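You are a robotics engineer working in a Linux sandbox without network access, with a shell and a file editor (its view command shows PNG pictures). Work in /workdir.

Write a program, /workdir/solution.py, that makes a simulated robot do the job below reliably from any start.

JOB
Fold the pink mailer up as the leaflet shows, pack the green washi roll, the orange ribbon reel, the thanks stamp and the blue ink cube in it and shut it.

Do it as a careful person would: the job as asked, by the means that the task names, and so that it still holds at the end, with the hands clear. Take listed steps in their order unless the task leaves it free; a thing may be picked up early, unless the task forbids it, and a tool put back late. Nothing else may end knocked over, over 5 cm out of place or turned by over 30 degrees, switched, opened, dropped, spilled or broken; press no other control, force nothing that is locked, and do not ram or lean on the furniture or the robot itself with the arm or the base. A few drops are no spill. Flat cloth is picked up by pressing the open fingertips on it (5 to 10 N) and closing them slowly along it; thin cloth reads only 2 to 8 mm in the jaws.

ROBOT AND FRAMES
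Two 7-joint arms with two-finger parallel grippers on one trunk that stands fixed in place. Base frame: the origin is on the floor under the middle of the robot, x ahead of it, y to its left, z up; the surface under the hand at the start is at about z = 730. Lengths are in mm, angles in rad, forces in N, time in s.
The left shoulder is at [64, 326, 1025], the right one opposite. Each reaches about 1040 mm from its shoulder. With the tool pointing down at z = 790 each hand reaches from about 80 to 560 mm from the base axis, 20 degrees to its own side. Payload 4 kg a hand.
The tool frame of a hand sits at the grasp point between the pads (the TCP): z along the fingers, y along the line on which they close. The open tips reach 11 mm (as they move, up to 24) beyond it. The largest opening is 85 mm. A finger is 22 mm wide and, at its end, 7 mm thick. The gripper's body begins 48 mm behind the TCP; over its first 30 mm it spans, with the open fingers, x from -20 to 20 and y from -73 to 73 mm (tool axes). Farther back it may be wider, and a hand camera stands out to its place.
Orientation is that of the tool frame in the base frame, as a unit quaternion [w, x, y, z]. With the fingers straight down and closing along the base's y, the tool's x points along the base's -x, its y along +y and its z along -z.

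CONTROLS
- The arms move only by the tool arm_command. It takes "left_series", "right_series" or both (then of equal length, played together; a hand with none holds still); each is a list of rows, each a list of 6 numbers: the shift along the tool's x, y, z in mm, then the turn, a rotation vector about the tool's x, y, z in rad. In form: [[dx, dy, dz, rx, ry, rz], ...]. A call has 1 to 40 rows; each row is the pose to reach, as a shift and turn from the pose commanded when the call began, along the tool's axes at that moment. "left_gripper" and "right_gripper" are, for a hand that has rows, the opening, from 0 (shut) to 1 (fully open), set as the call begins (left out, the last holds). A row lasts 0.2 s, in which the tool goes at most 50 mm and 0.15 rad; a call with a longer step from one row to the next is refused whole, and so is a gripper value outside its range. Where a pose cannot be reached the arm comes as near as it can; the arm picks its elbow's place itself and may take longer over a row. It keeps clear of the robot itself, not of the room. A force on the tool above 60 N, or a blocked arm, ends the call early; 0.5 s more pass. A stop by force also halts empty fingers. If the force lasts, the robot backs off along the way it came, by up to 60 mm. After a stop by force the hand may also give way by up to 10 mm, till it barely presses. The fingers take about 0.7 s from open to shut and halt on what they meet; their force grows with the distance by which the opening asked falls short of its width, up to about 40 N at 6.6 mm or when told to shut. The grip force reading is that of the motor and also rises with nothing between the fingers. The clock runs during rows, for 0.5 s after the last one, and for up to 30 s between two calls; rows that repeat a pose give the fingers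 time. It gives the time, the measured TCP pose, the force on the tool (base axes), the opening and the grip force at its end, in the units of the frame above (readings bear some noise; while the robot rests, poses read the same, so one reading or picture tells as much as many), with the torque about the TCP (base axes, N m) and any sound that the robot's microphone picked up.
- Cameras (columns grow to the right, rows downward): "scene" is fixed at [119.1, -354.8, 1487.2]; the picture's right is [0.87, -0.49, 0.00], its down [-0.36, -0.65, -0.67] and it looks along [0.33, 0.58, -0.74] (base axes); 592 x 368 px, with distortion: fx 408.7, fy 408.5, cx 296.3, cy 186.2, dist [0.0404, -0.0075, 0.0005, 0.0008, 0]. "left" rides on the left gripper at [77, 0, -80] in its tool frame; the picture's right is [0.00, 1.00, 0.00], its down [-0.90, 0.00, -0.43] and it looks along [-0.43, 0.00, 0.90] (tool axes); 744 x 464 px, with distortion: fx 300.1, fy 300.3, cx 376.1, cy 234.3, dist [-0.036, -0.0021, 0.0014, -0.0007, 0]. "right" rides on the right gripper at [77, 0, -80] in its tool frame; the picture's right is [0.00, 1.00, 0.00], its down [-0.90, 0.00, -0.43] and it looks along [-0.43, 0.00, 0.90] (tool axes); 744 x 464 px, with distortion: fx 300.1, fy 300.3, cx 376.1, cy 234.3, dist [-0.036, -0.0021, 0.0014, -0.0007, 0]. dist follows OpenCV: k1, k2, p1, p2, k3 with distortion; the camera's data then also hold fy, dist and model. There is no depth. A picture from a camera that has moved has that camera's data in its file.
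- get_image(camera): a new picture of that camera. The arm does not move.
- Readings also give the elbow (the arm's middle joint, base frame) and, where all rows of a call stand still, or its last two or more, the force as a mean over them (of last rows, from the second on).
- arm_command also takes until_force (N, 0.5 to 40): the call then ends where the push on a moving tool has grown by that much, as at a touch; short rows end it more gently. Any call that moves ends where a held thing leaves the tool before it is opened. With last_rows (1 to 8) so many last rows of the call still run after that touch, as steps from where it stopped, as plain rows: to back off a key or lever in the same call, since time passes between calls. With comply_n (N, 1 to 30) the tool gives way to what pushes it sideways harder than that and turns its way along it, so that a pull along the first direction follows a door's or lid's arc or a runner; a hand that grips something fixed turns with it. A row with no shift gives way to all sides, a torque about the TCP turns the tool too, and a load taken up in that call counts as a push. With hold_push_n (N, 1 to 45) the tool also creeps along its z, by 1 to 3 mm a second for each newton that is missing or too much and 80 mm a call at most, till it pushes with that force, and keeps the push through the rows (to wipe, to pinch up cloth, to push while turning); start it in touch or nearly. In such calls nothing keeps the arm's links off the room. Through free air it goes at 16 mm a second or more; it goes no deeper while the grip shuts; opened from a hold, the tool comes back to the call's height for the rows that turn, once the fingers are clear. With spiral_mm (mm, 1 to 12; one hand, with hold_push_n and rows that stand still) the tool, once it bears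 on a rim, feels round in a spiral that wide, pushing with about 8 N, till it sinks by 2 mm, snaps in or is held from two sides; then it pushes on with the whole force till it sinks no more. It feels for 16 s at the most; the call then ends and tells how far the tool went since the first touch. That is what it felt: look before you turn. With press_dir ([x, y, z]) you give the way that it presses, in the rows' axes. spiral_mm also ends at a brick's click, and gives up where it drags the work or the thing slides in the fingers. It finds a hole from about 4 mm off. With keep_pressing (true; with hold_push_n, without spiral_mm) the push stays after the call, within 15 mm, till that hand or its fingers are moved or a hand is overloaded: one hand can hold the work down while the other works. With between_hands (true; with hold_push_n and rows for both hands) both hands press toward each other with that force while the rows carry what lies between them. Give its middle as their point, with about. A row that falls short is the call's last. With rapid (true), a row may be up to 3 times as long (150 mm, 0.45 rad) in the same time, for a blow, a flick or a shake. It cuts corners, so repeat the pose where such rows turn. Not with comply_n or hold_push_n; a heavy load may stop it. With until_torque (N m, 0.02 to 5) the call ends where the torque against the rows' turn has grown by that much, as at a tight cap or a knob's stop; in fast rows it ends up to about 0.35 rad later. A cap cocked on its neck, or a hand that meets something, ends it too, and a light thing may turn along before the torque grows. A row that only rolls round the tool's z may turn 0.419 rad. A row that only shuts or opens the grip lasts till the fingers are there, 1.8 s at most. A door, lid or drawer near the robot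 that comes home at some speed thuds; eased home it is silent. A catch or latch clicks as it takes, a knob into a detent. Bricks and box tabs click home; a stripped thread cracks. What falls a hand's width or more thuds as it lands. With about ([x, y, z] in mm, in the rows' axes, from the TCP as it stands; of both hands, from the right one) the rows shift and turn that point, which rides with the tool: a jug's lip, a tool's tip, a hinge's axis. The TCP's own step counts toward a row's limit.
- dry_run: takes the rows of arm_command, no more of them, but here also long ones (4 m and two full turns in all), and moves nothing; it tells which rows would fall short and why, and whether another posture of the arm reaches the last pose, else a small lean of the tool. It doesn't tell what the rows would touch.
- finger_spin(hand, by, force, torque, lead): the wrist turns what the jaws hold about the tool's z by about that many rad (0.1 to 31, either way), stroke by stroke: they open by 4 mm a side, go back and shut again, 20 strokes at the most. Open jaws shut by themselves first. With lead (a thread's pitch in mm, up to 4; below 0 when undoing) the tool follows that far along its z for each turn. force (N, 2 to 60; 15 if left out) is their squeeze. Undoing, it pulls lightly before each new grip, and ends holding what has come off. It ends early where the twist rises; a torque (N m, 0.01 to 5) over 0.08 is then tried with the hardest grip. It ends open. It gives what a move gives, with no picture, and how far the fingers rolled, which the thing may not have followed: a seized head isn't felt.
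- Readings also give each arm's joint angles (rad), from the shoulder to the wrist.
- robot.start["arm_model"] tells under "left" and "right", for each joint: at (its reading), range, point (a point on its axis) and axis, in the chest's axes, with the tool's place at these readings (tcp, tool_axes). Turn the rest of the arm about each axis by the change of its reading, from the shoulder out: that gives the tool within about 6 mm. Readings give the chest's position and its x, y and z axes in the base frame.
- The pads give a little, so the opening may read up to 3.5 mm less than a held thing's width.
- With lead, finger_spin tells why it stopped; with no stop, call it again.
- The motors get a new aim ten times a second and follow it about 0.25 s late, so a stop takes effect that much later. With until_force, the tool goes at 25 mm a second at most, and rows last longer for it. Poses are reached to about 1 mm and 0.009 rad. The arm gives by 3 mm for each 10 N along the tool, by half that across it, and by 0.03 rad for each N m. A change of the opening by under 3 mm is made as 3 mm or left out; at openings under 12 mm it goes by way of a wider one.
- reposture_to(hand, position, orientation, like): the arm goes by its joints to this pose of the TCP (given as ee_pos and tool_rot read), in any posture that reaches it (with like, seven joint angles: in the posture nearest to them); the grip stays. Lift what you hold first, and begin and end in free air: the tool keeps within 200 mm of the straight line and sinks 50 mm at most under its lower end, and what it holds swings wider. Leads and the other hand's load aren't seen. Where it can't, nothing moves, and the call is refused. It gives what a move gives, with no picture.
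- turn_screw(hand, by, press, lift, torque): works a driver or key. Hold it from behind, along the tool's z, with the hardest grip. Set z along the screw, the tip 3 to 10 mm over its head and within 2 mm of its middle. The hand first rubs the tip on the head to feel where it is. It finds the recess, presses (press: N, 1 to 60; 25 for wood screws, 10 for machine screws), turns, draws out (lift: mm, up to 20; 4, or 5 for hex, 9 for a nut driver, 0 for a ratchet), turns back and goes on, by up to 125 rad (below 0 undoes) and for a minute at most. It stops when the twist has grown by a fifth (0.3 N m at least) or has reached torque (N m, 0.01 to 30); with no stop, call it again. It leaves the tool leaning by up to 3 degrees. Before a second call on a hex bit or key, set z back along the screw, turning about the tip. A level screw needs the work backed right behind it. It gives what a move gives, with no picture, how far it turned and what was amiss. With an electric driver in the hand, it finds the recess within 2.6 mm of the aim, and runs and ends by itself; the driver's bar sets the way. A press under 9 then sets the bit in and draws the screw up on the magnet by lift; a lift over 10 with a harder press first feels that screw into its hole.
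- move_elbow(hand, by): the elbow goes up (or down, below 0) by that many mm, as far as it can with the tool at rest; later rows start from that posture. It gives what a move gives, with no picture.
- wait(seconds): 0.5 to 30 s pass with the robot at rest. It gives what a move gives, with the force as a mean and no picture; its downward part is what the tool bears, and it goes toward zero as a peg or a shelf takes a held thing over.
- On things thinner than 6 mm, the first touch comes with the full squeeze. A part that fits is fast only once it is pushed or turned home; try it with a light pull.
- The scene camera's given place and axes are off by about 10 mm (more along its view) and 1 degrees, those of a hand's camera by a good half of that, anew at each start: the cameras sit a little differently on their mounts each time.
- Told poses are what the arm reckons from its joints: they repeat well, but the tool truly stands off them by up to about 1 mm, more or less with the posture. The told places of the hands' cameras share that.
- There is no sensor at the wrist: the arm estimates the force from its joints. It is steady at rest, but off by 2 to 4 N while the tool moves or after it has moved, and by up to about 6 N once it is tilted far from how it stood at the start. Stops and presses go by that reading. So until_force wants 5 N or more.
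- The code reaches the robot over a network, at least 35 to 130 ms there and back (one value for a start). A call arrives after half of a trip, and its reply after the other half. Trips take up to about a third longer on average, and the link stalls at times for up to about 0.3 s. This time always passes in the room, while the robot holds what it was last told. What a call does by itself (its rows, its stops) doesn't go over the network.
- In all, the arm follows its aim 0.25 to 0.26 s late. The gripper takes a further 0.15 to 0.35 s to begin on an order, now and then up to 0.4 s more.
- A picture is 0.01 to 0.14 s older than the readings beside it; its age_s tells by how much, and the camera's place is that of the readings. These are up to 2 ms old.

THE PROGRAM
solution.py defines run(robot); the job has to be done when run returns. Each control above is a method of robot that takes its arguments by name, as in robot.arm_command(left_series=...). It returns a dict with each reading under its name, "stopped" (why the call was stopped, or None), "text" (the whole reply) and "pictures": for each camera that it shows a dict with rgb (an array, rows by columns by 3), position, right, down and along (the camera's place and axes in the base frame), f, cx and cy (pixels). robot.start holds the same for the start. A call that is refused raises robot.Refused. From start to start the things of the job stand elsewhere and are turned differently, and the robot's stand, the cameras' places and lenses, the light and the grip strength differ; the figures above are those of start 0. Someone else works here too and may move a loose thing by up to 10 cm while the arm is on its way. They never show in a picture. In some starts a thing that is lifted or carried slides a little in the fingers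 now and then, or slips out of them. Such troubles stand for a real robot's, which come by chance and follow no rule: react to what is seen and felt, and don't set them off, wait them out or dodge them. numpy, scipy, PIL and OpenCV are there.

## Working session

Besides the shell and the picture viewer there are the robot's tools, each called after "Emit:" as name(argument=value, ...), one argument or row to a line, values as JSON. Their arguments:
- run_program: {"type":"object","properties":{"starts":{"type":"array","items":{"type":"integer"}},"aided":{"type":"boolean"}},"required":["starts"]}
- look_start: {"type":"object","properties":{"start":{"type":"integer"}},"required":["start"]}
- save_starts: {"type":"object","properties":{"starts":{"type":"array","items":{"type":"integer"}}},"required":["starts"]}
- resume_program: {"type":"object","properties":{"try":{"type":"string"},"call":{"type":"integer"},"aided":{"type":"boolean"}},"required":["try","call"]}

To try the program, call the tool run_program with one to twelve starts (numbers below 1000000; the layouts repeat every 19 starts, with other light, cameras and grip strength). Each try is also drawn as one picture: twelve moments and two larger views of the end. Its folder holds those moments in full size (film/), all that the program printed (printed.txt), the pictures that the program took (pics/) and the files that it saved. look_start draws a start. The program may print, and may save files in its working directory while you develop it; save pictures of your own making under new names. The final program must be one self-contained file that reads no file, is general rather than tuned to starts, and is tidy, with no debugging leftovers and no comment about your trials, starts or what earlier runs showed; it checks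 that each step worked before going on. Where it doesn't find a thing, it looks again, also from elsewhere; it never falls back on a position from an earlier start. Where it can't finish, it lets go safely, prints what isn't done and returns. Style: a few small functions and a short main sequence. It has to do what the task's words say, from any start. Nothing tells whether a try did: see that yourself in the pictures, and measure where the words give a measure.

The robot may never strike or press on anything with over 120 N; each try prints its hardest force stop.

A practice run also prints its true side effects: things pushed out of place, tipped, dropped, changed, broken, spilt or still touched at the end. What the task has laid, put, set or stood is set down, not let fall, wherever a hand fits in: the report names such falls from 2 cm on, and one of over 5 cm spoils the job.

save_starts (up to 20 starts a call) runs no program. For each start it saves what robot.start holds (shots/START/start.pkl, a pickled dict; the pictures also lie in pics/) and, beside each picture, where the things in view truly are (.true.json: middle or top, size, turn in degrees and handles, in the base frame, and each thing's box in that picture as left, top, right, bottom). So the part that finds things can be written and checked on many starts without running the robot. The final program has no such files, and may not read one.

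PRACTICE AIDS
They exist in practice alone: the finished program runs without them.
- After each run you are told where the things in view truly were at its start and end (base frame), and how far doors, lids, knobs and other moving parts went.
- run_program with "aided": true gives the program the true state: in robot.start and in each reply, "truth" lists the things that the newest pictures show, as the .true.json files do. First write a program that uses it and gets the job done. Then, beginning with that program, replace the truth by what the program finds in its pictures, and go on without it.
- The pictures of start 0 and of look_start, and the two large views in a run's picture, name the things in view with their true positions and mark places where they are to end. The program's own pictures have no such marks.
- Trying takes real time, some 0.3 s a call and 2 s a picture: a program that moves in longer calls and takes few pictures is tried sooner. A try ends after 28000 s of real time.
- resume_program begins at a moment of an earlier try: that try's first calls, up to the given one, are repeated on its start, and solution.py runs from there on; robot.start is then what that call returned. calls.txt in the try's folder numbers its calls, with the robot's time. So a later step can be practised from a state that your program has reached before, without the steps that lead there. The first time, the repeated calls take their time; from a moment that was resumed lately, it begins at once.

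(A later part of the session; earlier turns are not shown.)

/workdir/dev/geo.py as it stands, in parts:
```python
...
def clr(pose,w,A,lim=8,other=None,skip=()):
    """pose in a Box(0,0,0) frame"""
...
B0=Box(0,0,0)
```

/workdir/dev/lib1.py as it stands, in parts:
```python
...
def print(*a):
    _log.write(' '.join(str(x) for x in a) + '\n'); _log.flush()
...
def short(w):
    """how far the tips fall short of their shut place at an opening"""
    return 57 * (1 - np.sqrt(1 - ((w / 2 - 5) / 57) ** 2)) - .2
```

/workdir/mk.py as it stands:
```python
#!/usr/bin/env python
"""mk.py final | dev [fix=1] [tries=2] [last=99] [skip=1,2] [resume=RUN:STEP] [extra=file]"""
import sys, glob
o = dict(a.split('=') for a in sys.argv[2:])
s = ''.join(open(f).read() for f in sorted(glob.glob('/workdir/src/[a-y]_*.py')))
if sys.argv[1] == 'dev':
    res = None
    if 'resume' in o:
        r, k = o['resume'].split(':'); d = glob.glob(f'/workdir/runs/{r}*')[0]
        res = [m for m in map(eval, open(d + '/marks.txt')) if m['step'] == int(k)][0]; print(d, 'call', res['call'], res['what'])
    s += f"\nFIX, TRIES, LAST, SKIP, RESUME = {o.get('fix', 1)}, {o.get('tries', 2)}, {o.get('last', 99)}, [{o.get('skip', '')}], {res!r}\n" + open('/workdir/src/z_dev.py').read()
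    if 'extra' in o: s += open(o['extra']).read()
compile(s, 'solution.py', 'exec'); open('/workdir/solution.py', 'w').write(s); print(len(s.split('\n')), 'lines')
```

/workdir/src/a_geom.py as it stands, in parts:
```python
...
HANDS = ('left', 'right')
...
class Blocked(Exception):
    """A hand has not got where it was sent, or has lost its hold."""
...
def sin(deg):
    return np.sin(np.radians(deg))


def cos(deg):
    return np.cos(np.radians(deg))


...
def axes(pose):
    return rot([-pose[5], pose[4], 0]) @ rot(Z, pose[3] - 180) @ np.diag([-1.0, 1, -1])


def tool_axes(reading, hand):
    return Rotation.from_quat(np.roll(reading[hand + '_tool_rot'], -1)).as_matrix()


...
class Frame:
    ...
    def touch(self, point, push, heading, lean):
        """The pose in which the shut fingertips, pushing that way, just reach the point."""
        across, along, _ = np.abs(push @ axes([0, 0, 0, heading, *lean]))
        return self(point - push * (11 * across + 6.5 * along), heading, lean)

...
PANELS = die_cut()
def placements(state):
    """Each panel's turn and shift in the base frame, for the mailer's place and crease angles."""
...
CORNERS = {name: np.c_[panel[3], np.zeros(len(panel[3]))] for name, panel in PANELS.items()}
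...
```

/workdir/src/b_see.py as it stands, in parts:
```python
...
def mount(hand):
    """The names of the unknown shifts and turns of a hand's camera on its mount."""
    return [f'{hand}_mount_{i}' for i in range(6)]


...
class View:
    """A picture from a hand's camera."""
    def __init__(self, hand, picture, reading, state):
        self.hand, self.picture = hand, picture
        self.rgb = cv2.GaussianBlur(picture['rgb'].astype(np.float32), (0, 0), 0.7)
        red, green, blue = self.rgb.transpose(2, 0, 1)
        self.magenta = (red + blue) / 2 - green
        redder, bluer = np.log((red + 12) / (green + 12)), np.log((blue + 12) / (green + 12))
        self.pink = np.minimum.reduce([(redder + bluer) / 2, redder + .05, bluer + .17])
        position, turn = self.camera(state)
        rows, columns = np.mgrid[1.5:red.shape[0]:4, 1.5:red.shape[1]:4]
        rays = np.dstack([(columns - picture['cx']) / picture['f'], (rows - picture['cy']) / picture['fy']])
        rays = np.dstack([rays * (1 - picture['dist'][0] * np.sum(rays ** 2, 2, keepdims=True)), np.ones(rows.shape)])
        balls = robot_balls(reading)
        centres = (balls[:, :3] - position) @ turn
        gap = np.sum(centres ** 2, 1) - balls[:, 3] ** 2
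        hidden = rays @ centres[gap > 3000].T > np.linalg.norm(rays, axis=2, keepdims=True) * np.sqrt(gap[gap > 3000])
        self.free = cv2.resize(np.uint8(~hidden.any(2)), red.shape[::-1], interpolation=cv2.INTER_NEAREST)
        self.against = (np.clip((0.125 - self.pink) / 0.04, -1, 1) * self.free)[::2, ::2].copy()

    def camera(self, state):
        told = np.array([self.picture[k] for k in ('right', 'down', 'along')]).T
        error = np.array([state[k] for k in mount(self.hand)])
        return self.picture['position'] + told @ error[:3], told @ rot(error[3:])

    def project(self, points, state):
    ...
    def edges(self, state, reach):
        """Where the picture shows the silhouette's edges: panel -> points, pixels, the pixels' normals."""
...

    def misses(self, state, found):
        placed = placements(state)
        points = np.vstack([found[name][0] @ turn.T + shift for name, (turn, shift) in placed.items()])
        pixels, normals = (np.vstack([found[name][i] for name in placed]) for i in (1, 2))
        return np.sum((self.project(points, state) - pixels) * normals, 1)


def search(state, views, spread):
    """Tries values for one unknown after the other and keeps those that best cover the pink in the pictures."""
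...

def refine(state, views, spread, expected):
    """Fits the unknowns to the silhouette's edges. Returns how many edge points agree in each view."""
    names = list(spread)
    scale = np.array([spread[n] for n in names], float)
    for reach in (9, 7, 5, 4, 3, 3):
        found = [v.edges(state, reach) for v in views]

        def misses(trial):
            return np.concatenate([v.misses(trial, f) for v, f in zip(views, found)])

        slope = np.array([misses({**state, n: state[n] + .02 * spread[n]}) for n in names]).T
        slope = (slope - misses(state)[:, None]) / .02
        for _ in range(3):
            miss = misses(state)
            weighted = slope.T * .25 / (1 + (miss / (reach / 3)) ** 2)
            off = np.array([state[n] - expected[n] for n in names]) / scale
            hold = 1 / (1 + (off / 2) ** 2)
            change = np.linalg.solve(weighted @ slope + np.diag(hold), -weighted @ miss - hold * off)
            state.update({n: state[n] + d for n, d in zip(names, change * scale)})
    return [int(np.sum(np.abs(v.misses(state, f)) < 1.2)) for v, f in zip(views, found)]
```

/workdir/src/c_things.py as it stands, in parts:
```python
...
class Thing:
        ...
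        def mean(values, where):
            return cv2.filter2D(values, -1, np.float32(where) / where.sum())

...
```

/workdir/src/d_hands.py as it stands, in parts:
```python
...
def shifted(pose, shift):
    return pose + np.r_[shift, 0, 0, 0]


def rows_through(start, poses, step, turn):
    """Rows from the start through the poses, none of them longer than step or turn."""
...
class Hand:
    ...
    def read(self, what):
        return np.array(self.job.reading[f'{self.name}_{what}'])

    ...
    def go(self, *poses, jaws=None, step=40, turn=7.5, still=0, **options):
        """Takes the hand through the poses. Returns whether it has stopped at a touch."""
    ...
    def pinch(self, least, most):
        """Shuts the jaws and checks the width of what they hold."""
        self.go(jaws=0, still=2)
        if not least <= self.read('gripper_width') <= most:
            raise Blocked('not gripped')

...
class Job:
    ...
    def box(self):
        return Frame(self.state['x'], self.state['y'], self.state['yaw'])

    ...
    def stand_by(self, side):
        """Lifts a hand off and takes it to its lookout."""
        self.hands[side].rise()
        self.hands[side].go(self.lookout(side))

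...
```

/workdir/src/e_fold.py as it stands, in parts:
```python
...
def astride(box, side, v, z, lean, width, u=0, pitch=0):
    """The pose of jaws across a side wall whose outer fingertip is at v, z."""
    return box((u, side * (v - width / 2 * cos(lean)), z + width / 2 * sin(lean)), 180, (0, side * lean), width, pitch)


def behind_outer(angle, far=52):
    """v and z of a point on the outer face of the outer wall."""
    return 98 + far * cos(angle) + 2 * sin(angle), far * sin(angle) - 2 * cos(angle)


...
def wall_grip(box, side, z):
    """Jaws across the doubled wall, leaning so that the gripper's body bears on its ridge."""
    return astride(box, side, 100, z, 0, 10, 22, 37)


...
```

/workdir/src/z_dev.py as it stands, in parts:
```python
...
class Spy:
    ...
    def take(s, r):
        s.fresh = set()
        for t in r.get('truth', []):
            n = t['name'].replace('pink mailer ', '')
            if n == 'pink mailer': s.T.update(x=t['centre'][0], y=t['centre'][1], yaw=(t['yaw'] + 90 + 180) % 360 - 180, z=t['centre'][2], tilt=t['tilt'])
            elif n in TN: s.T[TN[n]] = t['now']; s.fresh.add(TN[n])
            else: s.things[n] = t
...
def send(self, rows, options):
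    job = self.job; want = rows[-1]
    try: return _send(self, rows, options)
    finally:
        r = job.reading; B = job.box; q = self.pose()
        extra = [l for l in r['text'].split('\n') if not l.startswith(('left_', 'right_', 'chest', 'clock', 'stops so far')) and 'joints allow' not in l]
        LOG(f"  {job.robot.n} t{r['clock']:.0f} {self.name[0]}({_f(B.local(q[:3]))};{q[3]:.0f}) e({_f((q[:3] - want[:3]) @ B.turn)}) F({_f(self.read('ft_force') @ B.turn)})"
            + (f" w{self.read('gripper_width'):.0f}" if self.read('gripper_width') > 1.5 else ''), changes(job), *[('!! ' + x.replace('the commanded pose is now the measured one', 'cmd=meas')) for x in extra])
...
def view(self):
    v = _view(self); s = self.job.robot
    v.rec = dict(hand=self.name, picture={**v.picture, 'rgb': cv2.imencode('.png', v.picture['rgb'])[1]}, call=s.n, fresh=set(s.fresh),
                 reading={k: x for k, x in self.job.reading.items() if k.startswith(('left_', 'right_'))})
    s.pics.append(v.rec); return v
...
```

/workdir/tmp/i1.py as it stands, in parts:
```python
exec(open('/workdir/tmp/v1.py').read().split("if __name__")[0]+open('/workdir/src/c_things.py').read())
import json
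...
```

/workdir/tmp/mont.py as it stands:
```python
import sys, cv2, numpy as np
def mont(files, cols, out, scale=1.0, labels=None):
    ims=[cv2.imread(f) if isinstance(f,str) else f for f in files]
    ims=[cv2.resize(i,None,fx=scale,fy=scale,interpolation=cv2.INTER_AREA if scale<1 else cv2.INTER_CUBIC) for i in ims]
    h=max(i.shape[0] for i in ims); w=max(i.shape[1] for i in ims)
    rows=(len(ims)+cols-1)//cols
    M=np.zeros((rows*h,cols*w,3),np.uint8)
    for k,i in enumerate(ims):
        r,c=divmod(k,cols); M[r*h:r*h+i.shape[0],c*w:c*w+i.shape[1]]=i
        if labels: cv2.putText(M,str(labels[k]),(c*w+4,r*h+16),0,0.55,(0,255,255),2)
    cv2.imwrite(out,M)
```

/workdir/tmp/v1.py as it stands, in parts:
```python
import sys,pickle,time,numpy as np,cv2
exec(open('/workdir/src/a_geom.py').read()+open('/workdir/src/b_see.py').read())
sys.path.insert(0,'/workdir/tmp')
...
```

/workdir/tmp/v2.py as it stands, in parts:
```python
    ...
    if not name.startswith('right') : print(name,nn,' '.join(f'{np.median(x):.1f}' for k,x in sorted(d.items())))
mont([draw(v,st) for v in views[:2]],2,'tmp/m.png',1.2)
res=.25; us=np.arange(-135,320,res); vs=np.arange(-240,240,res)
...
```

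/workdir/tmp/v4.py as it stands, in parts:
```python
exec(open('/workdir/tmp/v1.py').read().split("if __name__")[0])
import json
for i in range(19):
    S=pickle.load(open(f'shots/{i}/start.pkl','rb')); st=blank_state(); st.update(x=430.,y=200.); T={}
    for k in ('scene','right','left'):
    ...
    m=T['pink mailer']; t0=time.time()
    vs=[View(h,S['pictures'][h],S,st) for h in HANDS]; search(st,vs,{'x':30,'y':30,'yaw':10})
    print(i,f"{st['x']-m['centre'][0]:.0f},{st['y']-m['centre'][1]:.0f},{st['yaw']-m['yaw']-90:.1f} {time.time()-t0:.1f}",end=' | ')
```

```bash
cd /workdir && cat > tmp/L.py <<'E'
import sys,pickle,time,glob,numpy as np,cv2
exec(''.join(open(f'/workdir/src/{f}.py').read() for f in ('a_geom','b_see','c_things')))
sys.path.insert(0,'/workdir/tmp')
from mont import mont
np.set_printoptions(precision=1,suppress=True,linewidth=200)
def load(f):
    d=pickle.load(open(f,'rb'))
    for r in d['views']: r['picture']['rgb']=cv2.imdecode(r['picture']['rgb'],1)
    return d
def views(d,st): return [View(r['hand'],r['picture'],r['reading'],st) for r in d['views']]
def draw(v,st):
    im=v.picture['rgb'][...,::-1].copy(); im[v.free==0]=im[v.free==0]//2+np.uint8([60,0,0])
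    for n,(R,t) in placements(st).items(): cv2.polylines(im,[np.round(v.project(CORNERS[n]@R.T+t,st)*8).astype(np.int32)],True,(0,255,255),1,cv2.LINE_AA,3)
    for n,(p,px,nr) in v.edges(st,3).items():
        for q in px: cv2.circle(im,tuple(np.round(q).astype(int).tolist()),1,(0,160,0),-1)
    return im
E
cat > tmp/a1.py <<'E'
exec(open('/workdir/tmp/L.py').read())
for s in (0,4,9):
    for n in (19,26):
        r=load(f'runs/047_start{s}/look_{n:03d}.pkl')['views'][0]['reading']
        print(s,n,*[f"{h} tcp{np.round(r[h+'_ee_pos'])} el{np.round(r[h+'_elbow'])} q{np.array(r[h+'_joint angles'])}" for h in HANDS])
d=load('runs/047_start4/look_014.pkl'); st=d['after']; V=views(d,st)
print([ (len(m), np.median(np.abs(m)).round(2)) for m in [v.misses(st,v.edges(st,4)) for v in V]])
mont([draw(v,st) for v in V],2,'tmp/m.png',1.0)
E
python tmp/a1.py
```

```text
0 19 left tcp[453. 271. 758.] el[ 386.  291. 1288.] q[ 0.1  0.9  0.5  1.9 -1.   1.1  0.5] right tcp[308. 164. 874.] el[ 193.  -56. 1316.] q[ 1.1  0.8  0.2  1.2 -0.2  1.2  1.1]
0 26 left tcp[458. 274. 757.] el[ 385.  292. 1289.] q[ 0.1  0.9  0.5  1.9 -1.   1.1  0.5] right tcp[304. 162. 828.] el[ 200.  -45. 1301.] q[ 1.1  0.9  0.1  1.3 -0.2  1.1  1.1]
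4 19 left tcp[479. 275. 757.] el[ 392.  309. 1283.] q[ 0.1  0.9  0.4  1.8 -0.9  1.1  0.4] right tcp[297. 276. 874.] el[ 183.    3. 1250.] q[ 1.2  1.   0.3  0.8 -0.4  1.4  0.4]
4 26 left tcp[486. 275. 757.] el[ 391.  310. 1283.] q[ 0.1  0.9  0.4  1.8 -0.9  1.1  0.4] right tcp[287. 282. 833.] el[ 329.  -41. 1170.] q[ 0.8  1.2 -1.1  0.8  0.8  1.4 -0.2]
9 19 left tcp[442.  52. 758.] el[ 331.  148. 1290.] q[ 0.6  0.9  0.5  1.9 -1.2  1.   0.2] right tcp[265.  76. 874.] el[ 175. -141. 1383.] q[ 1.   0.6  0.1  1.7 -0.2  0.9  0.4]
9 26 left tcp[450.  49. 757.] el[ 333.  149. 1290.] q[ 0.6  0.9  0.5  1.9 -1.2  1.   0.2] right tcp[254.  82. 833.] el[ 184. -119. 1367.] q[ 1.1  0.6  0.   1.8 -0.2  0.8  0.4]
[(268, np.float64(0.53)), (268, np.float64(0.19)), (237, np.float64(0.35)), (217, np.float64(0.35)), (129, np.float64(0.2)), (95, np.float64(1.38))]
```

View /workdir/tmp/m.png

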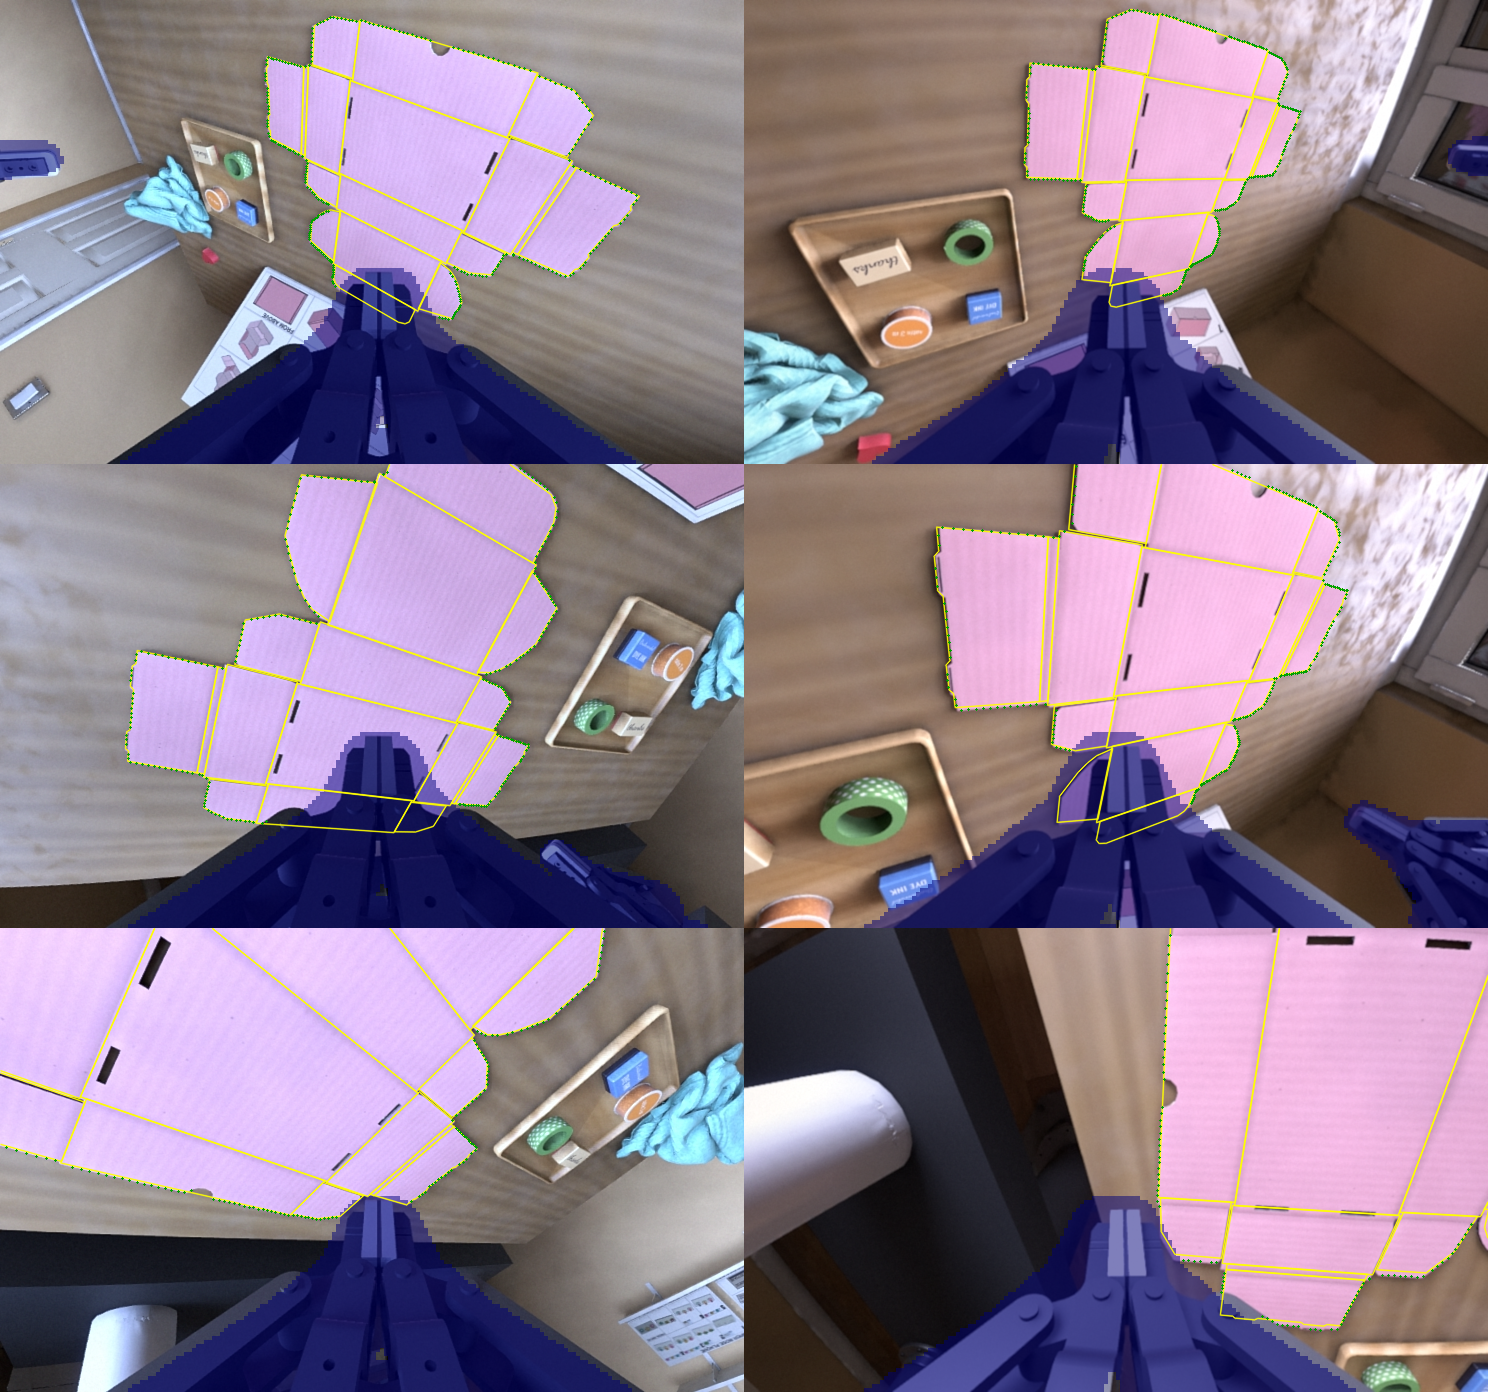

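```bash
cd /workdir && cat > tmp/a2.py <<'E'
exec(open('/workdir/tmp/L.py').read())
place={'x':30,'y':30,'yaw':10}; mounts = dict(zip(mount('left') + mount('right'), [5, 5, 5, .6, .6, .6] * 2))
for s in (0,4,9):
    d=load(f'runs/047_start{s}/look_014.pkl'); st=dict(d['after']); T=d['truth']; V=views(d,st)
    for it in range(4):
        print(s,np.array([st[k]-T[k] for k in place]),np.array([st[k] for k in mounts]),[ f'{len(m)}:{np.median(np.abs(m)):.2f}' for m in [v.misses(st,v.edges(st,6)) for v in V]])
        refine(st,V,{**place,**mounts},{**st,**dict.fromkeys(mounts,0)})
    print([r['picture']['age_s'] for r in d['views']], [(r['picture']['f'],r['picture']['dist'][0]) for r in d['views'][:2]])
E
python tmp/a2.py
```

```text
0 [-0.3  0.1  0.1] [-2.7  1.9 10.1  0.1 -0.1  0.3 -1.4 -2.5 -7.9  0.3  0.1 -0.5] ['224:0.17', '275:0.19', '211:0.23', '240:0.18', '141:0.10', '96:0.23']
0 [-0.3  0.1  0.1] [-2.7  1.9 10.1  0.1 -0.1  0.3 -1.4 -2.5 -7.9  0.3  0.1 -0.5] ['224:0.17', '275:0.19', '211:0.23', '240:0.18', '141:0.11', '96:0.23']
0 [-0.3  0.1  0.1] [-2.7  1.9 10.1  0.1 -0.1  0.3 -1.4 -2.5 -7.9  0.3  0.1 -0.5] ['224:0.17', '275:0.19', '211:0.23', '240:0.18', '141:0.11', '96:0.23']
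0 [-0.3  0.1  0.1] [-2.7  1.9 10.1  0.1 -0.1  0.3 -1.4 -2.5 -7.9  0.3  0.1 -0.5] ['224:0.17', '275:0.19', '211:0.23', '240:0.18', '141:0.11', '96:0.23']
[0.075, 0.096, 0.079, 0.107, 0.09, 0.081] [(300.1, np.float64(-0.036)), (300.1, np.float64(-0.036))]
4 [2.8 0.8 0.3] [-1.8  0.7 -8.4 -0.1 -0.1 -0.6  2.8  1.6  4.   0.2 -0.2  0.4] ['267:0.53', '270:0.18', '236:0.35', '216:0.35', '132:0.20', '93:1.45']
4 [2.8 0.8 0.3] [-1.8  0.8 -8.4 -0.1 -0.1 -0.6  3.   1.7  3.9  0.2 -0.2  0.4] ['267:0.53', '271:0.19', '236:0.36', '216:0.36', '132:0.20', '93:1.24']
4 [2.8 0.8 0.3] [-1.8  0.8 -8.4 -0.1 -0.1 -0.6  3.   1.7  3.9  0.2 -0.2  0.4] ['267:0.53', '271:0.19', '236:0.36', '216:0.36', '132:0.20', '93:1.24']
4 [2.8 0.8 0.3] [-1.8  0.8 -8.4 -0.1 -0.1 -0.6  3.   1.7  3.9  0.2 -0.2  0.4] ['267:0.53', '271:0.19', '236:0.36', '216:0.36', '132:0.20', '93:1.24']
[0.026, 0.041, 0.047, 0.018, 0.032, 0.026] [(300.1, np.float64(-0.036)), (300.1, np.float64(-0.036))]
9 [ 0.8  1.2 -0.1] [-3.6  1.4 -1.5  0.1  0.2  0.4  0.2 -1.   4.1 -0.2  0.3 -0.8] ['281:0.31', '216:0.25', '228:0.32', '213:0.20', '138:0.38', '101:0.40']
9 [ 0.8  1.2 -0.1] [-3.6  1.4 -1.5  0.1  0.2  0.4  0.2 -1.   4.1 -0.2  0.3 -0.8] ['281:0.31', '216:0.25', '228:0.32', '213:0.21', '138:0.38', '100:0.41']
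9 [ 0.8  1.2 -0.1] [-3.6  1.4 -1.5  0.1  0.2  0.4  0.2 -1.   4.1 -0.2  0.3 -0.8] ['281:0.31', '216:0.25', '228:0.32', '213:0.21', '138:0.38', '100:0.41']
9 [ 0.8  1.2 -0.1] [-3.6  1.4 -1.5  0.1  0.2  0.4  0.2 -1.   4.1 -0.2  0.3 -0.8] ['281:0.31', '216:0.25', '228:0.32', '213:0.21', '138:0.38', '100:0.41']
[0.047, 0.037, 0.045, 0.045, 0.054, 0.021] [(300.1, np.float64(-0.036)), (300.1, np.float64(-0.036))]
```

```bash
cd /workdir && cat > tmp/a3.py <<'E'
exec(open('/workdir/tmp/L.py').read())
import json
print({tuple([t for t in (lambda j:j if isinstance(j,list) else j.get('things',j))(json.load(open(f'shots/{i}/pics/000_scene.true.json'))) if t['name']=='pink mailer'][0]['size']) for i in range(19)})
print({(p['f'],p['cx'],p['cy'],round(float(p['dist'][0]),4)) for i in range(19) for k,p in pickle.load(open(f'shots/{i}/start.pkl','rb'))['pictures'].items() if k!='scene'})
from scipy.optimize import least_squares
place={'x':30,'y':30,'yaw':10}; mounts = dict(zip(mount('left') + mount('right'), [5, 5, 5, .6, .6, .6] * 2))
_p=View.project
def project(self,points,state):
    uv=_p(self,points+[0,0,state.get('dz',0)],state); c=np.array([self.picture['cx'],self.picture['cy']]); h=self.hand; d=(uv-c); r2=np.minimum(np.sum(d**2,-1,keepdims=True)/300**2,3)
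    return c+d*(1+state.get(h+'f',0)/100+state.get(h+'k',0)/100*r2)+[state.get(h+'cx',0),state.get(h+'cy',0)]
View.project=project
for s in (0,4,9):
  d=load(f'runs/047_start{s}/look_014.pkl'); T=d['truth']
  for ex in ({'dz':3},{'leftf':3,'rightf':3},{h+k:3 for h in HANDS for k in ('f','k','cx','cy')}):
    st=dict(d['after']); st.update(dict.fromkeys(ex,0.)); V=views(d,st)
    for it in range(2): refine(st,V,{**place,**mounts,**ex},{**st,**dict.fromkeys([*mounts,*ex],0)})
    print(s,np.array([st[k]-T[k] for k in place]),np.array([st[k] for k in mounts]),np.array([st[k] for k in ex]),*[ f'{np.median(np.abs(m)):.2f}' for m in [v.misses(st,v.edges(st,6)) for v in V]])
E
python tmp/a3.py
```

```text
{(196.0, 128.0, 3.0)}
{(300.1, 376.1, 234.3, -0.036)}
0 [-0.3  0.1  0.1] [-2.7  1.9 10.1  0.1 -0.1  0.3 -1.4 -2.5 -7.9  0.3  0.1 -0.5] [0.1] 0.17 0.19 0.23 0.17 0.10 0.23
0 [-0.3  0.2  0.1] [-2.8  1.8  9.2  0.  -0.   0.3 -1.2 -2.6 -7.5  0.3  0.1 -0.5] [ 0.3 -0.1] 0.16 0.18 0.22 0.18 0.11 0.23
0 [-0.3  0.2  0.1] [-2.8  1.6  9.8  0.  -0.1  0.3 -1.3 -2.6 -6.6  0.1 -0.2 -0.5] [ 0.2 -0.2 -0.2 -0.2 -0.3 -0.4 -1.4  0.9] 0.17 0.19 0.19 0.17 0.11 0.24
4 [2.7 1.4 0.4] [ -1.3   2.5 -10.8  -0.   -0.2  -0.6   2.    1.8   3.3   0.1   0.1   0.5] [2.7] 0.48 0.17 0.39 0.27 0.39 0.84
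4 [2.9 0.8 0.4] [-1.9  0.7 -9.3 -0.1 -0.1 -0.6  2.7  2.1  2.8  0.2 -0.2  0.4] [0.3 0.4] 0.49 0.20 0.35 0.36 0.19 1.27
4 [3.  1.2 0.3] [ -3.4   1.1 -10.2  -0.3  -0.3  -0.5   2.7   2.3   2.9  -0.   -0.2   0.5] [ 0.5 -0.  -3.1  1.7  0.3 -0.  -0.1  2. ] 0.29 0.22 0.40 0.33 0.28 1.15
9 [ 0.8  1.3 -0.1] [-3.3  1.8 -2.6  0.1  0.2  0.3 -0.  -0.2  3.6 -0.2  0.4 -0.9] [1.2] 0.26 0.20 0.28 0.21 0.32 0.12
9 [ 0.7  1.2 -0.1] [-3.7  1.5 -1.1  0.1  0.2  0.4  0.2 -1.   3.9 -0.2  0.3 -0.8] [-0.1  0.1] 0.29 0.26 0.32 0.20 0.38 0.37
9 [ 0.7  1.5 -0.1] [-4.5  1.4 -1.   0.1 -0.1  0.4 -0.1 -0.9  4.6 -0.3  0.3 -0.8] [-0.2  0.2 -2.8  0.4  0.  -0.2 -0.5  0.6] 0.20 0.19 0.26 0.16 0.31 0.26
```

```bash
cd /workdir && cat > tmp/a4.py <<'E'
exec(open('/workdir/tmp/L.py').read())
for s in (0,4,9):
  d=load(f'runs/047_start{s}/look_014.pkl'); T=d['truth']; V=views(d,d['after'])
  for i in (0,2,4,1,3,5):
    v=V[i]; st=dict(d['after']); st.update(x=T['x'],y=T['y']); m=dict(zip(mount(v.hand),[15,15,15,2,2,2]))
    for it in range(3): refine(st,[v],m,{**st,**dict.fromkeys(m,0)})
    e=np.array([st[k] for k in m]); told=np.array([v.picture[k] for k in ('right','down','along')]).T
    r=d['views'][i]['reading']; tool=tool_axes(r,v.hand)
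    print(s,i,v.hand,e[:3],np.round(e[3:],2).tolist(),f'{np.median(np.abs(v.misses(st,v.edges(st,6)))):.2f}','cam in tool',(v.picture['position']-r[v.hand+'_ee_pos'])@tool, np.round(tool.T@told[:,2],3).tolist())
E
python tmp/a4.py
```

```text
0 0 left [-3.2  2.1 10.2] [0.03, -0.0, 0.21] 0.15 cam in tool [ 76.6   0.4 -79.9] [-0.429, -0.0, 0.903]
0 2 left [-2.   2.3  9.8] [0.18, -0.12, 0.26] 0.20 cam in tool [ 77.3  -0.5 -79.8] [-0.431, -0.001, 0.903]
0 4 left [-2.1  1.8 10.4] [0.04, -0.14, 0.32] 0.13 cam in tool [ 77.5  -0.3 -79.7] [-0.433, -0.001, 0.902]
0 1 right [-1.9 -2.2 -7.6] [0.33, 0.16, -0.46] 0.17 cam in tool [ 76.8  -0.  -81.3] [-0.431, -0.002, 0.902]
0 3 right [-1.7 -2.2 -7.5] [0.27, 0.08, -0.47] 0.13 cam in tool [ 77.5  -0.2 -80.8] [-0.431, -0.002, 0.902]
0 5 right [-1.2 -2.7 -8.4] [0.32, 0.08, -0.47] 0.20 cam in tool [ 76.1  -1.  -81. ] [-0.429, -0.002, 0.903]
4 0 left [-1.3  0.6 -7.8] [0.41, -0.09, -0.68] 0.17 cam in tool [ 76.8   0.1 -79.6] [-0.432, -0.001, 0.902]
4 2 left [-0.8  2.2 -7.2] [-0.29, -0.21, -0.58] 0.25 cam in tool [ 77.3  -0.4 -79.3] [-0.431, 0.001, 0.902]
4 4 left [-2.6  1.8 -7.3] [-0.29, -0.17, -0.5] 0.14 cam in tool [ 77.5  -0.2 -79.9] [-0.43, 0.002, 0.903]
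4 1 right [-0.3 -1.6  3.3] [0.15, 0.06, 0.59] 0.15 cam in tool [ 77.3  -0.3 -81.2] [-0.429, 0.003, 0.903]
4 3 right [-1.  -1.1  3.5] [0.24, 0.15, 0.68] 0.20 cam in tool [ 77.3   0.3 -81.1] [-0.433, 0.001, 0.901]
4 5 right [ 0.4 -2.3  0.6] [0.38, -0.12, 0.52] 0.19 cam in tool [ 76.2  -0.2 -80.5] [-0.43, 0.001, 0.903]
9 0 left [-3.3  1.8 -0.2] [0.39, 0.11, 0.29] 0.12 cam in tool [ 77.3   0.5 -79.9] [-0.431, -0.002, 0.902]
9 2 left [-2.   0.4 -0.7] [-0.17, 0.13, 0.38] 0.24 cam in tool [ 76.2   0.4 -79.7] [-0.429, -0.0, 0.904]
9 4 left [-2.8  0.5 -0.8] [-0.21, 0.16, 0.36] 0.12 cam in tool [ 76.5  -0.7 -79.7] [-0.429, 0.002, 0.903]
9 1 right [-0.7 -1.   3.6] [-0.17, 0.2, -0.78] 0.20 cam in tool [ 76.2   1.5 -80.8] [-0.432, 0.0, 0.902]
9 3 right [-2.1 -1.3  3.7] [-0.19, 0.44, -0.75] 0.15 cam in tool [ 75.3   1.1 -81.9] [-0.431, -0.004, 0.902]
9 5 right [0.3 0.5 3.8] [-0.08, 0.19, -0.87] 0.17 cam in tool [ 77.6   0.5 -81.3] [-0.43, -0.0, 0.903]
```

```bash
cd /workdir && python - <<'E'
s=open('src/b_see.py').read()
s=s.replace('''        error = np.array([state[k] for k in mount(self.hand)])
''','''        error = np.array([state[k] + state.get((self, k), 0) for k in mount(self.hand)])
''')
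a=s.index('def refine(')
s=s[:a]+'''def refine(state, views, spread, expected):
    """Fits the unknowns to the silhouette's edges. Returns how many edge points agree in each view.

    Each view is also given a little play of its own, since the arms know their poses only so well.
    """
    play = {(v, k): size for v in views for k, size in zip(mount(v.hand), PLAY)}
    fit, expected, unknowns = {**state, **dict.fromkeys(play, 0)}, {**expected, **dict.fromkeys(play, 0)}, {**spread, **play}
    scale = np.array(list(unknowns.values()), float)
    for reach in (9, 7, 5, 4, 3, 3):
        found = [v.edges(fit, reach) for v in views]

        def misses(trial):
            placed = placements(trial)
            return np.concatenate([v.misses(trial, placed, f) for v, f in zip(views, found)])

        slope = (np.array([misses({**fit, n: fit[n] + .02 * size}) for n, size in unknowns.items()]) - misses(fit)) / .02
        for _ in range(3):
            miss, off = misses(fit), np.array([fit[n] - expected[n] for n in unknowns]) / scale
            weighted, hold = slope * WEIGHT / (1 + (miss / (reach / 3)) ** 2), 1 / (1 + (off / 2) ** 2)
            change = np.linalg.solve(weighted @ slope.T + np.diag(hold), -weighted @ miss - hold * off)
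            fit.update({n: fit[n] + d for n, d in zip(unknowns, change * scale)})
    state.update({n: fit[n] for n in spread})
    return [int(np.sum(np.abs(v.misses(fit, placements(fit), f)) < 1.2)) for v, f in zip(views, found)]


'''
s=s.replace('''    def misses(self, state, found):
        placed = placements(state)
''','''    def misses(self, state, placed, found):
''')
open('src/b_see.py','w').write(s)
E
cat > tmp/ev.py <<'E'
"""replays the saved looks of runs with the current vision code: ev.py RUNGLOB [exec]"""
exec(open('/workdir/tmp/L.py').read())
PLAY=(.7,.7,.7,.25,.25,.25); WEIGHT=.25
if len(sys.argv)>2: exec(sys.argv[2])
place={'x':30,'y':30,'yaw':10}; mounts = dict(zip(mount('left') + mount('right'), [5, 5, 5, .6, .6, .6] * 2))
for run in sorted(glob.glob(f'runs/{sys.argv[1]}*')):
    out=[]; t0=time.time()
    for f in sorted(glob.glob(run+'/look_*.pkl')):
        d=load(f); T=d['truth']
        if d['kind']=='survey':
            st=dict(d['after']); V=views(d,st)
            for it in range(2): refine(st,V,{**place,**mounts},{**st,**dict.fromkeys(mounts,0)})
            M={k:st[k] for k in mounts}
        elif d['kind']=='look':
            st={**d['before'],**M,**d['expected']}; ex=dict(st); s=d['slack']; V=views(d,st)[-2:]
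            sp={**dict.fromkeys(d['expected'],12),'x':s,'y':s,'yaw':s/2}
            search(st,V,sp); refine(st,V,{**dict.fromkeys(list(PANELS)[1:],1.5),**sp},ex)
        else: continue
        out.append([st[k]-T[k] for k in place])
    o=np.array(out); print(run[5:],'survey',o[0],'rms',np.sqrt((o**2).mean(0)),'max',np.abs(o).max(0),len(o),f'{(time.time()-t0)/len(o):.1f}s')
E
(python tmp/ev.py 047 > tmp/o1.txt &  python tmp/ev.py 047 'WEIGHT=1' > tmp/o2.txt; wait); cat tmp/o1.txt tmp/o2.txt
```

```text
047_start0 survey [-0.1  0.2  0.1] rms [0.8 0.7 0.2] max [1.5 1.6 0.5] 20 0.7s
047_start4 survey [ 0.6 -0.1  0.4] rms [0.8 1.4 0.3] max [1.3 2.6 0.5] 6 0.9s
047_start9 survey [-0.1  1.  -0. ] rms [0.4 1.  0.4] max [0.7 1.6 0.9] 20 0.8s
047_start0 survey [-0.1  0.3  0.1] rms [1.  0.8 0.2] max [1.8 2.  0.4] 20 0.7s
047_start4 survey [ 0.3 -0.2  0.3] rms [0.4 1.6 0.3] max [0.7 2.6 0.5] 6 0.9s
047_start9 survey [-0.2  0.9  0. ] rms [0.5 1.  0.5] max [0.9 1.7 0.8] 20 0.7s
```

```bash
cd /workdir && cat > dev/ed.py <<'E'
def sub(f, *pairs):
    p=f'/workdir/src/{f}.py'; s=open(p).read()
    for a,b in zip(pairs[::2],pairs[1::2]):
        assert s.count(a)==1,(s.count(a),a); s=s.replace(a,b)
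    open(p,'w').write(s)
E
python - <<'E'
import sys; sys.path.insert(0,'/workdir/dev')
from ed import sub
sub('b_see','zip(mount(v.hand), PLAY)','zip(mount(v.hand), (.7, .7, .7, .25, .25, .25))','slope * WEIGHT / (1','slope * .5 / (1')
sub('d_hands','''        for _ in range(10):
            done = self.send(rows[:40], options)
            if done is None or done >= len(rows):
                break
            rows = rows_through(self.aim, rows[done:], step, turn)
''','''        cuts = done = 0
        while rows and cuts < 4 and (done := self.send(rows[:40], options)) is not None:
            cuts += done < len(rows[:40])
            rows = rows_through(self.aim, rows[done:], step, turn)
''','''                hand.go(shifted(hand.aim, -50 * axes(hand.aim)[:, 2]))
                self.stand_by(hand.side)
''','''                hand.go(shifted(hand.aim, -50 * axes(hand.aim)[:, 2]))
        for side in (-1, 1, -1):
            with suppress(Blocked):
                self.stand_by(side)
''')
sub('e_fold','job.box((-142, -30, 120), 90, (8, 0))','job.box((-142, -30, 120), 90, (8, -15))',
'def lift_edge(hand, box, crease, out, width, heading, push, arcs):','def lift_edge(hand, box, crease, out, width, heading, aside, push, arcs):',
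'''        return box.touch(crease + far * out + high * Z, -out, heading, -8 * out[:2])''','''        return box.touch(crease + far * out + (high + 11 * sin(aside)) * Z, -out, heading, -8 * out[:2] - (0, aside))''',
'-X, 62.5, 90, 17,','-X, 62.5, 90, 15, 17,','side * Y, 65, 180, 12,','side * Y, 65, 180, 0, 12,',
"return job.state['front'] > 12","return job.state['front'] > 15",
'max(z, 3)), X, 90, (-5, 0))','max(z, 6)), X, 90, (-5, -20))',
'''    hand.go(*[astride(box, side, v, z, lean, 85) for v, z, lean in ((230, 100, 35), (215, 45, 45), (185, 16, 48))], jaws=85)
    hand.go(astride(box, side, *behind_outer(18), 50, 85), step=15)
    hand.go(*[astride(box, side, *behind_outer(a), 50, 85) for a in (*range(26, 99, 8), 80, 60, 48)],
            astride(box, side, *behind_outer(48, 130), 50, 85))
''','''
    def under(a):
        return astride(box, side, *behind_outer(a, np.interp(a, [20, 50], [59, 52])), np.interp(a, [20, 50], [58, 50]), 85)

    hand.go(*[astride(box, side, v, z, lean, 85) for v, z, lean in ((235, 100, 35), (225, 45, 50), (190, 15, 58))], jaws=85)
    hand.go(under(15), step=15)
    hand.go(*[under(a) for a in (20, *range(26, 99, 8), 80, 60, 48)], astride(box, side, *behind_outer(48, 130), 50, 85))
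''',
'''    hand.go(astride(box, side, *behind_outer(90), 50, 44, 20, 12),
            *[astride(box, side, 100, z, lean, 44, 22, pitch) for z, lean, pitch in ((42, 35, 18), (36, 25, 24), (32, 15, 30), (28, 0, 37))],
            step=12, turn=5)
    for jaws in (32, 22, 14, 0):
        hand.go(astride(box, side, 100, 27, 0, max(jaws, 10), 22, 37), jaws=jaws, still=1)
''','''    rolled = [astride(box, side, 100, z, lean, 44, 22, pitch) for z, lean, pitch in ((42, 35, 18), (36, 25, 24), (32, 15, 30), (28, 0, 37))]
    if hand.go(astride(box, side, *behind_outer(90), 50, 44, 20, 12), *rolled, step=12, turn=5, until_force=30):
        raise Blocked('the inner wall has not rolled over')
    for jaws in (32, 22, 14):
        hand.go(astride(box, side, 100, 27, 0, jaws, 22, 37), jaws=jaws, still=1)
    hand.pinch(7, 14, wall_grip(box, side, 27))
''')
sub('d_hands','''    def pinch(self, least, most):
        """Shuts the jaws and checks the width of what they hold."""
        self.go(jaws=0, still=2)''','''    def pinch(self, least, most, *poses):
        """Shuts the jaws and checks the width of what they hold."""
        self.go(*poses, jaws=0, still=2)''')
E
cat > tmp/c4.py <<'E'
import sys; sys.path.insert(0,'/workdir/dev')
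from geo import *
Q=lambda v,z,lam,w:B0([0,(v-w/2*cos(lam)),z+w/2*sin(lam)],180,(0,lam),off=(0,0,-short(w)))
O=lambda t,r=52:(98+r*cos(t)+2*sin(t),r*sin(t)-2*cos(t))
A=dict(F=64,B=60,LFe=70,LBe=70,Lo=20,Li=59)
for v,z,l in ((235,100,35),(230,72,42),(225,45,50),(207,30,54),(190,15,58)): print(v,z,clr(Q(v,z,l,85),85,A))
for t,o in ((15,20),(20,24),(26,28),(34,35),(42,43),(50,50)): print(t,clr(Q(*O(t,np.interp(t,[20,50],[59,52])),np.interp(t,[20,50],[58,50]),85),85,{**A,'Lo':o}))
E
python tmp/c4.py; ./mk.py dev
```

```text
235 100 
230 72 
225 45 
207 30 
190 15 link-z:11
15 tip-Lo:6 fing-Lo:6 tip-Lt:6 fing-Lt:4 tip-Li:7 fing-Li:4 link-Li:8 body-Li:1 link-z:9
20 tip-Lo:5 fing-Lo:5 tip-Lt:5 fing-Lt:4 tip-Li:7 fing-Li:4 body-Li:5 link-z:14
26 tip-Lo:3 fing-Lo:3 tip-Lt:3 fing-Lt:3 tip-Li:6 fing-Li:3 body-Li:6 link-z:21
34 tip-Lo:3 fing-Lo:3 tip-Lt:3 fing-Lt:3 tip-Li:8 fing-Li:3 link-z:29
42 tip-Lo:3 fing-Lo:3 tip-Lt:4 fing-Lt:3 fing-Li:4
50 tip-Lo:2 fing-Lo:3 tip-Lt:5 fing-Lt:4 fing-Li:5
1136 lines
```

```bash
cd /workdir && ls && wc -l src/*
```

```text
dev
mk.py
pics
runs
shots
solution.py
src
start0
tmp
  147 src/a_geom.py
  148 src/b_see.py
   63 src/c_things.py
  171 src/d_hands.py
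  293 src/e_fold.py
   85 src/f_pack.py
   90 src/g_shut.py
   27 src/h_run.py
  109 src/z_dev.py
 1133 total
```

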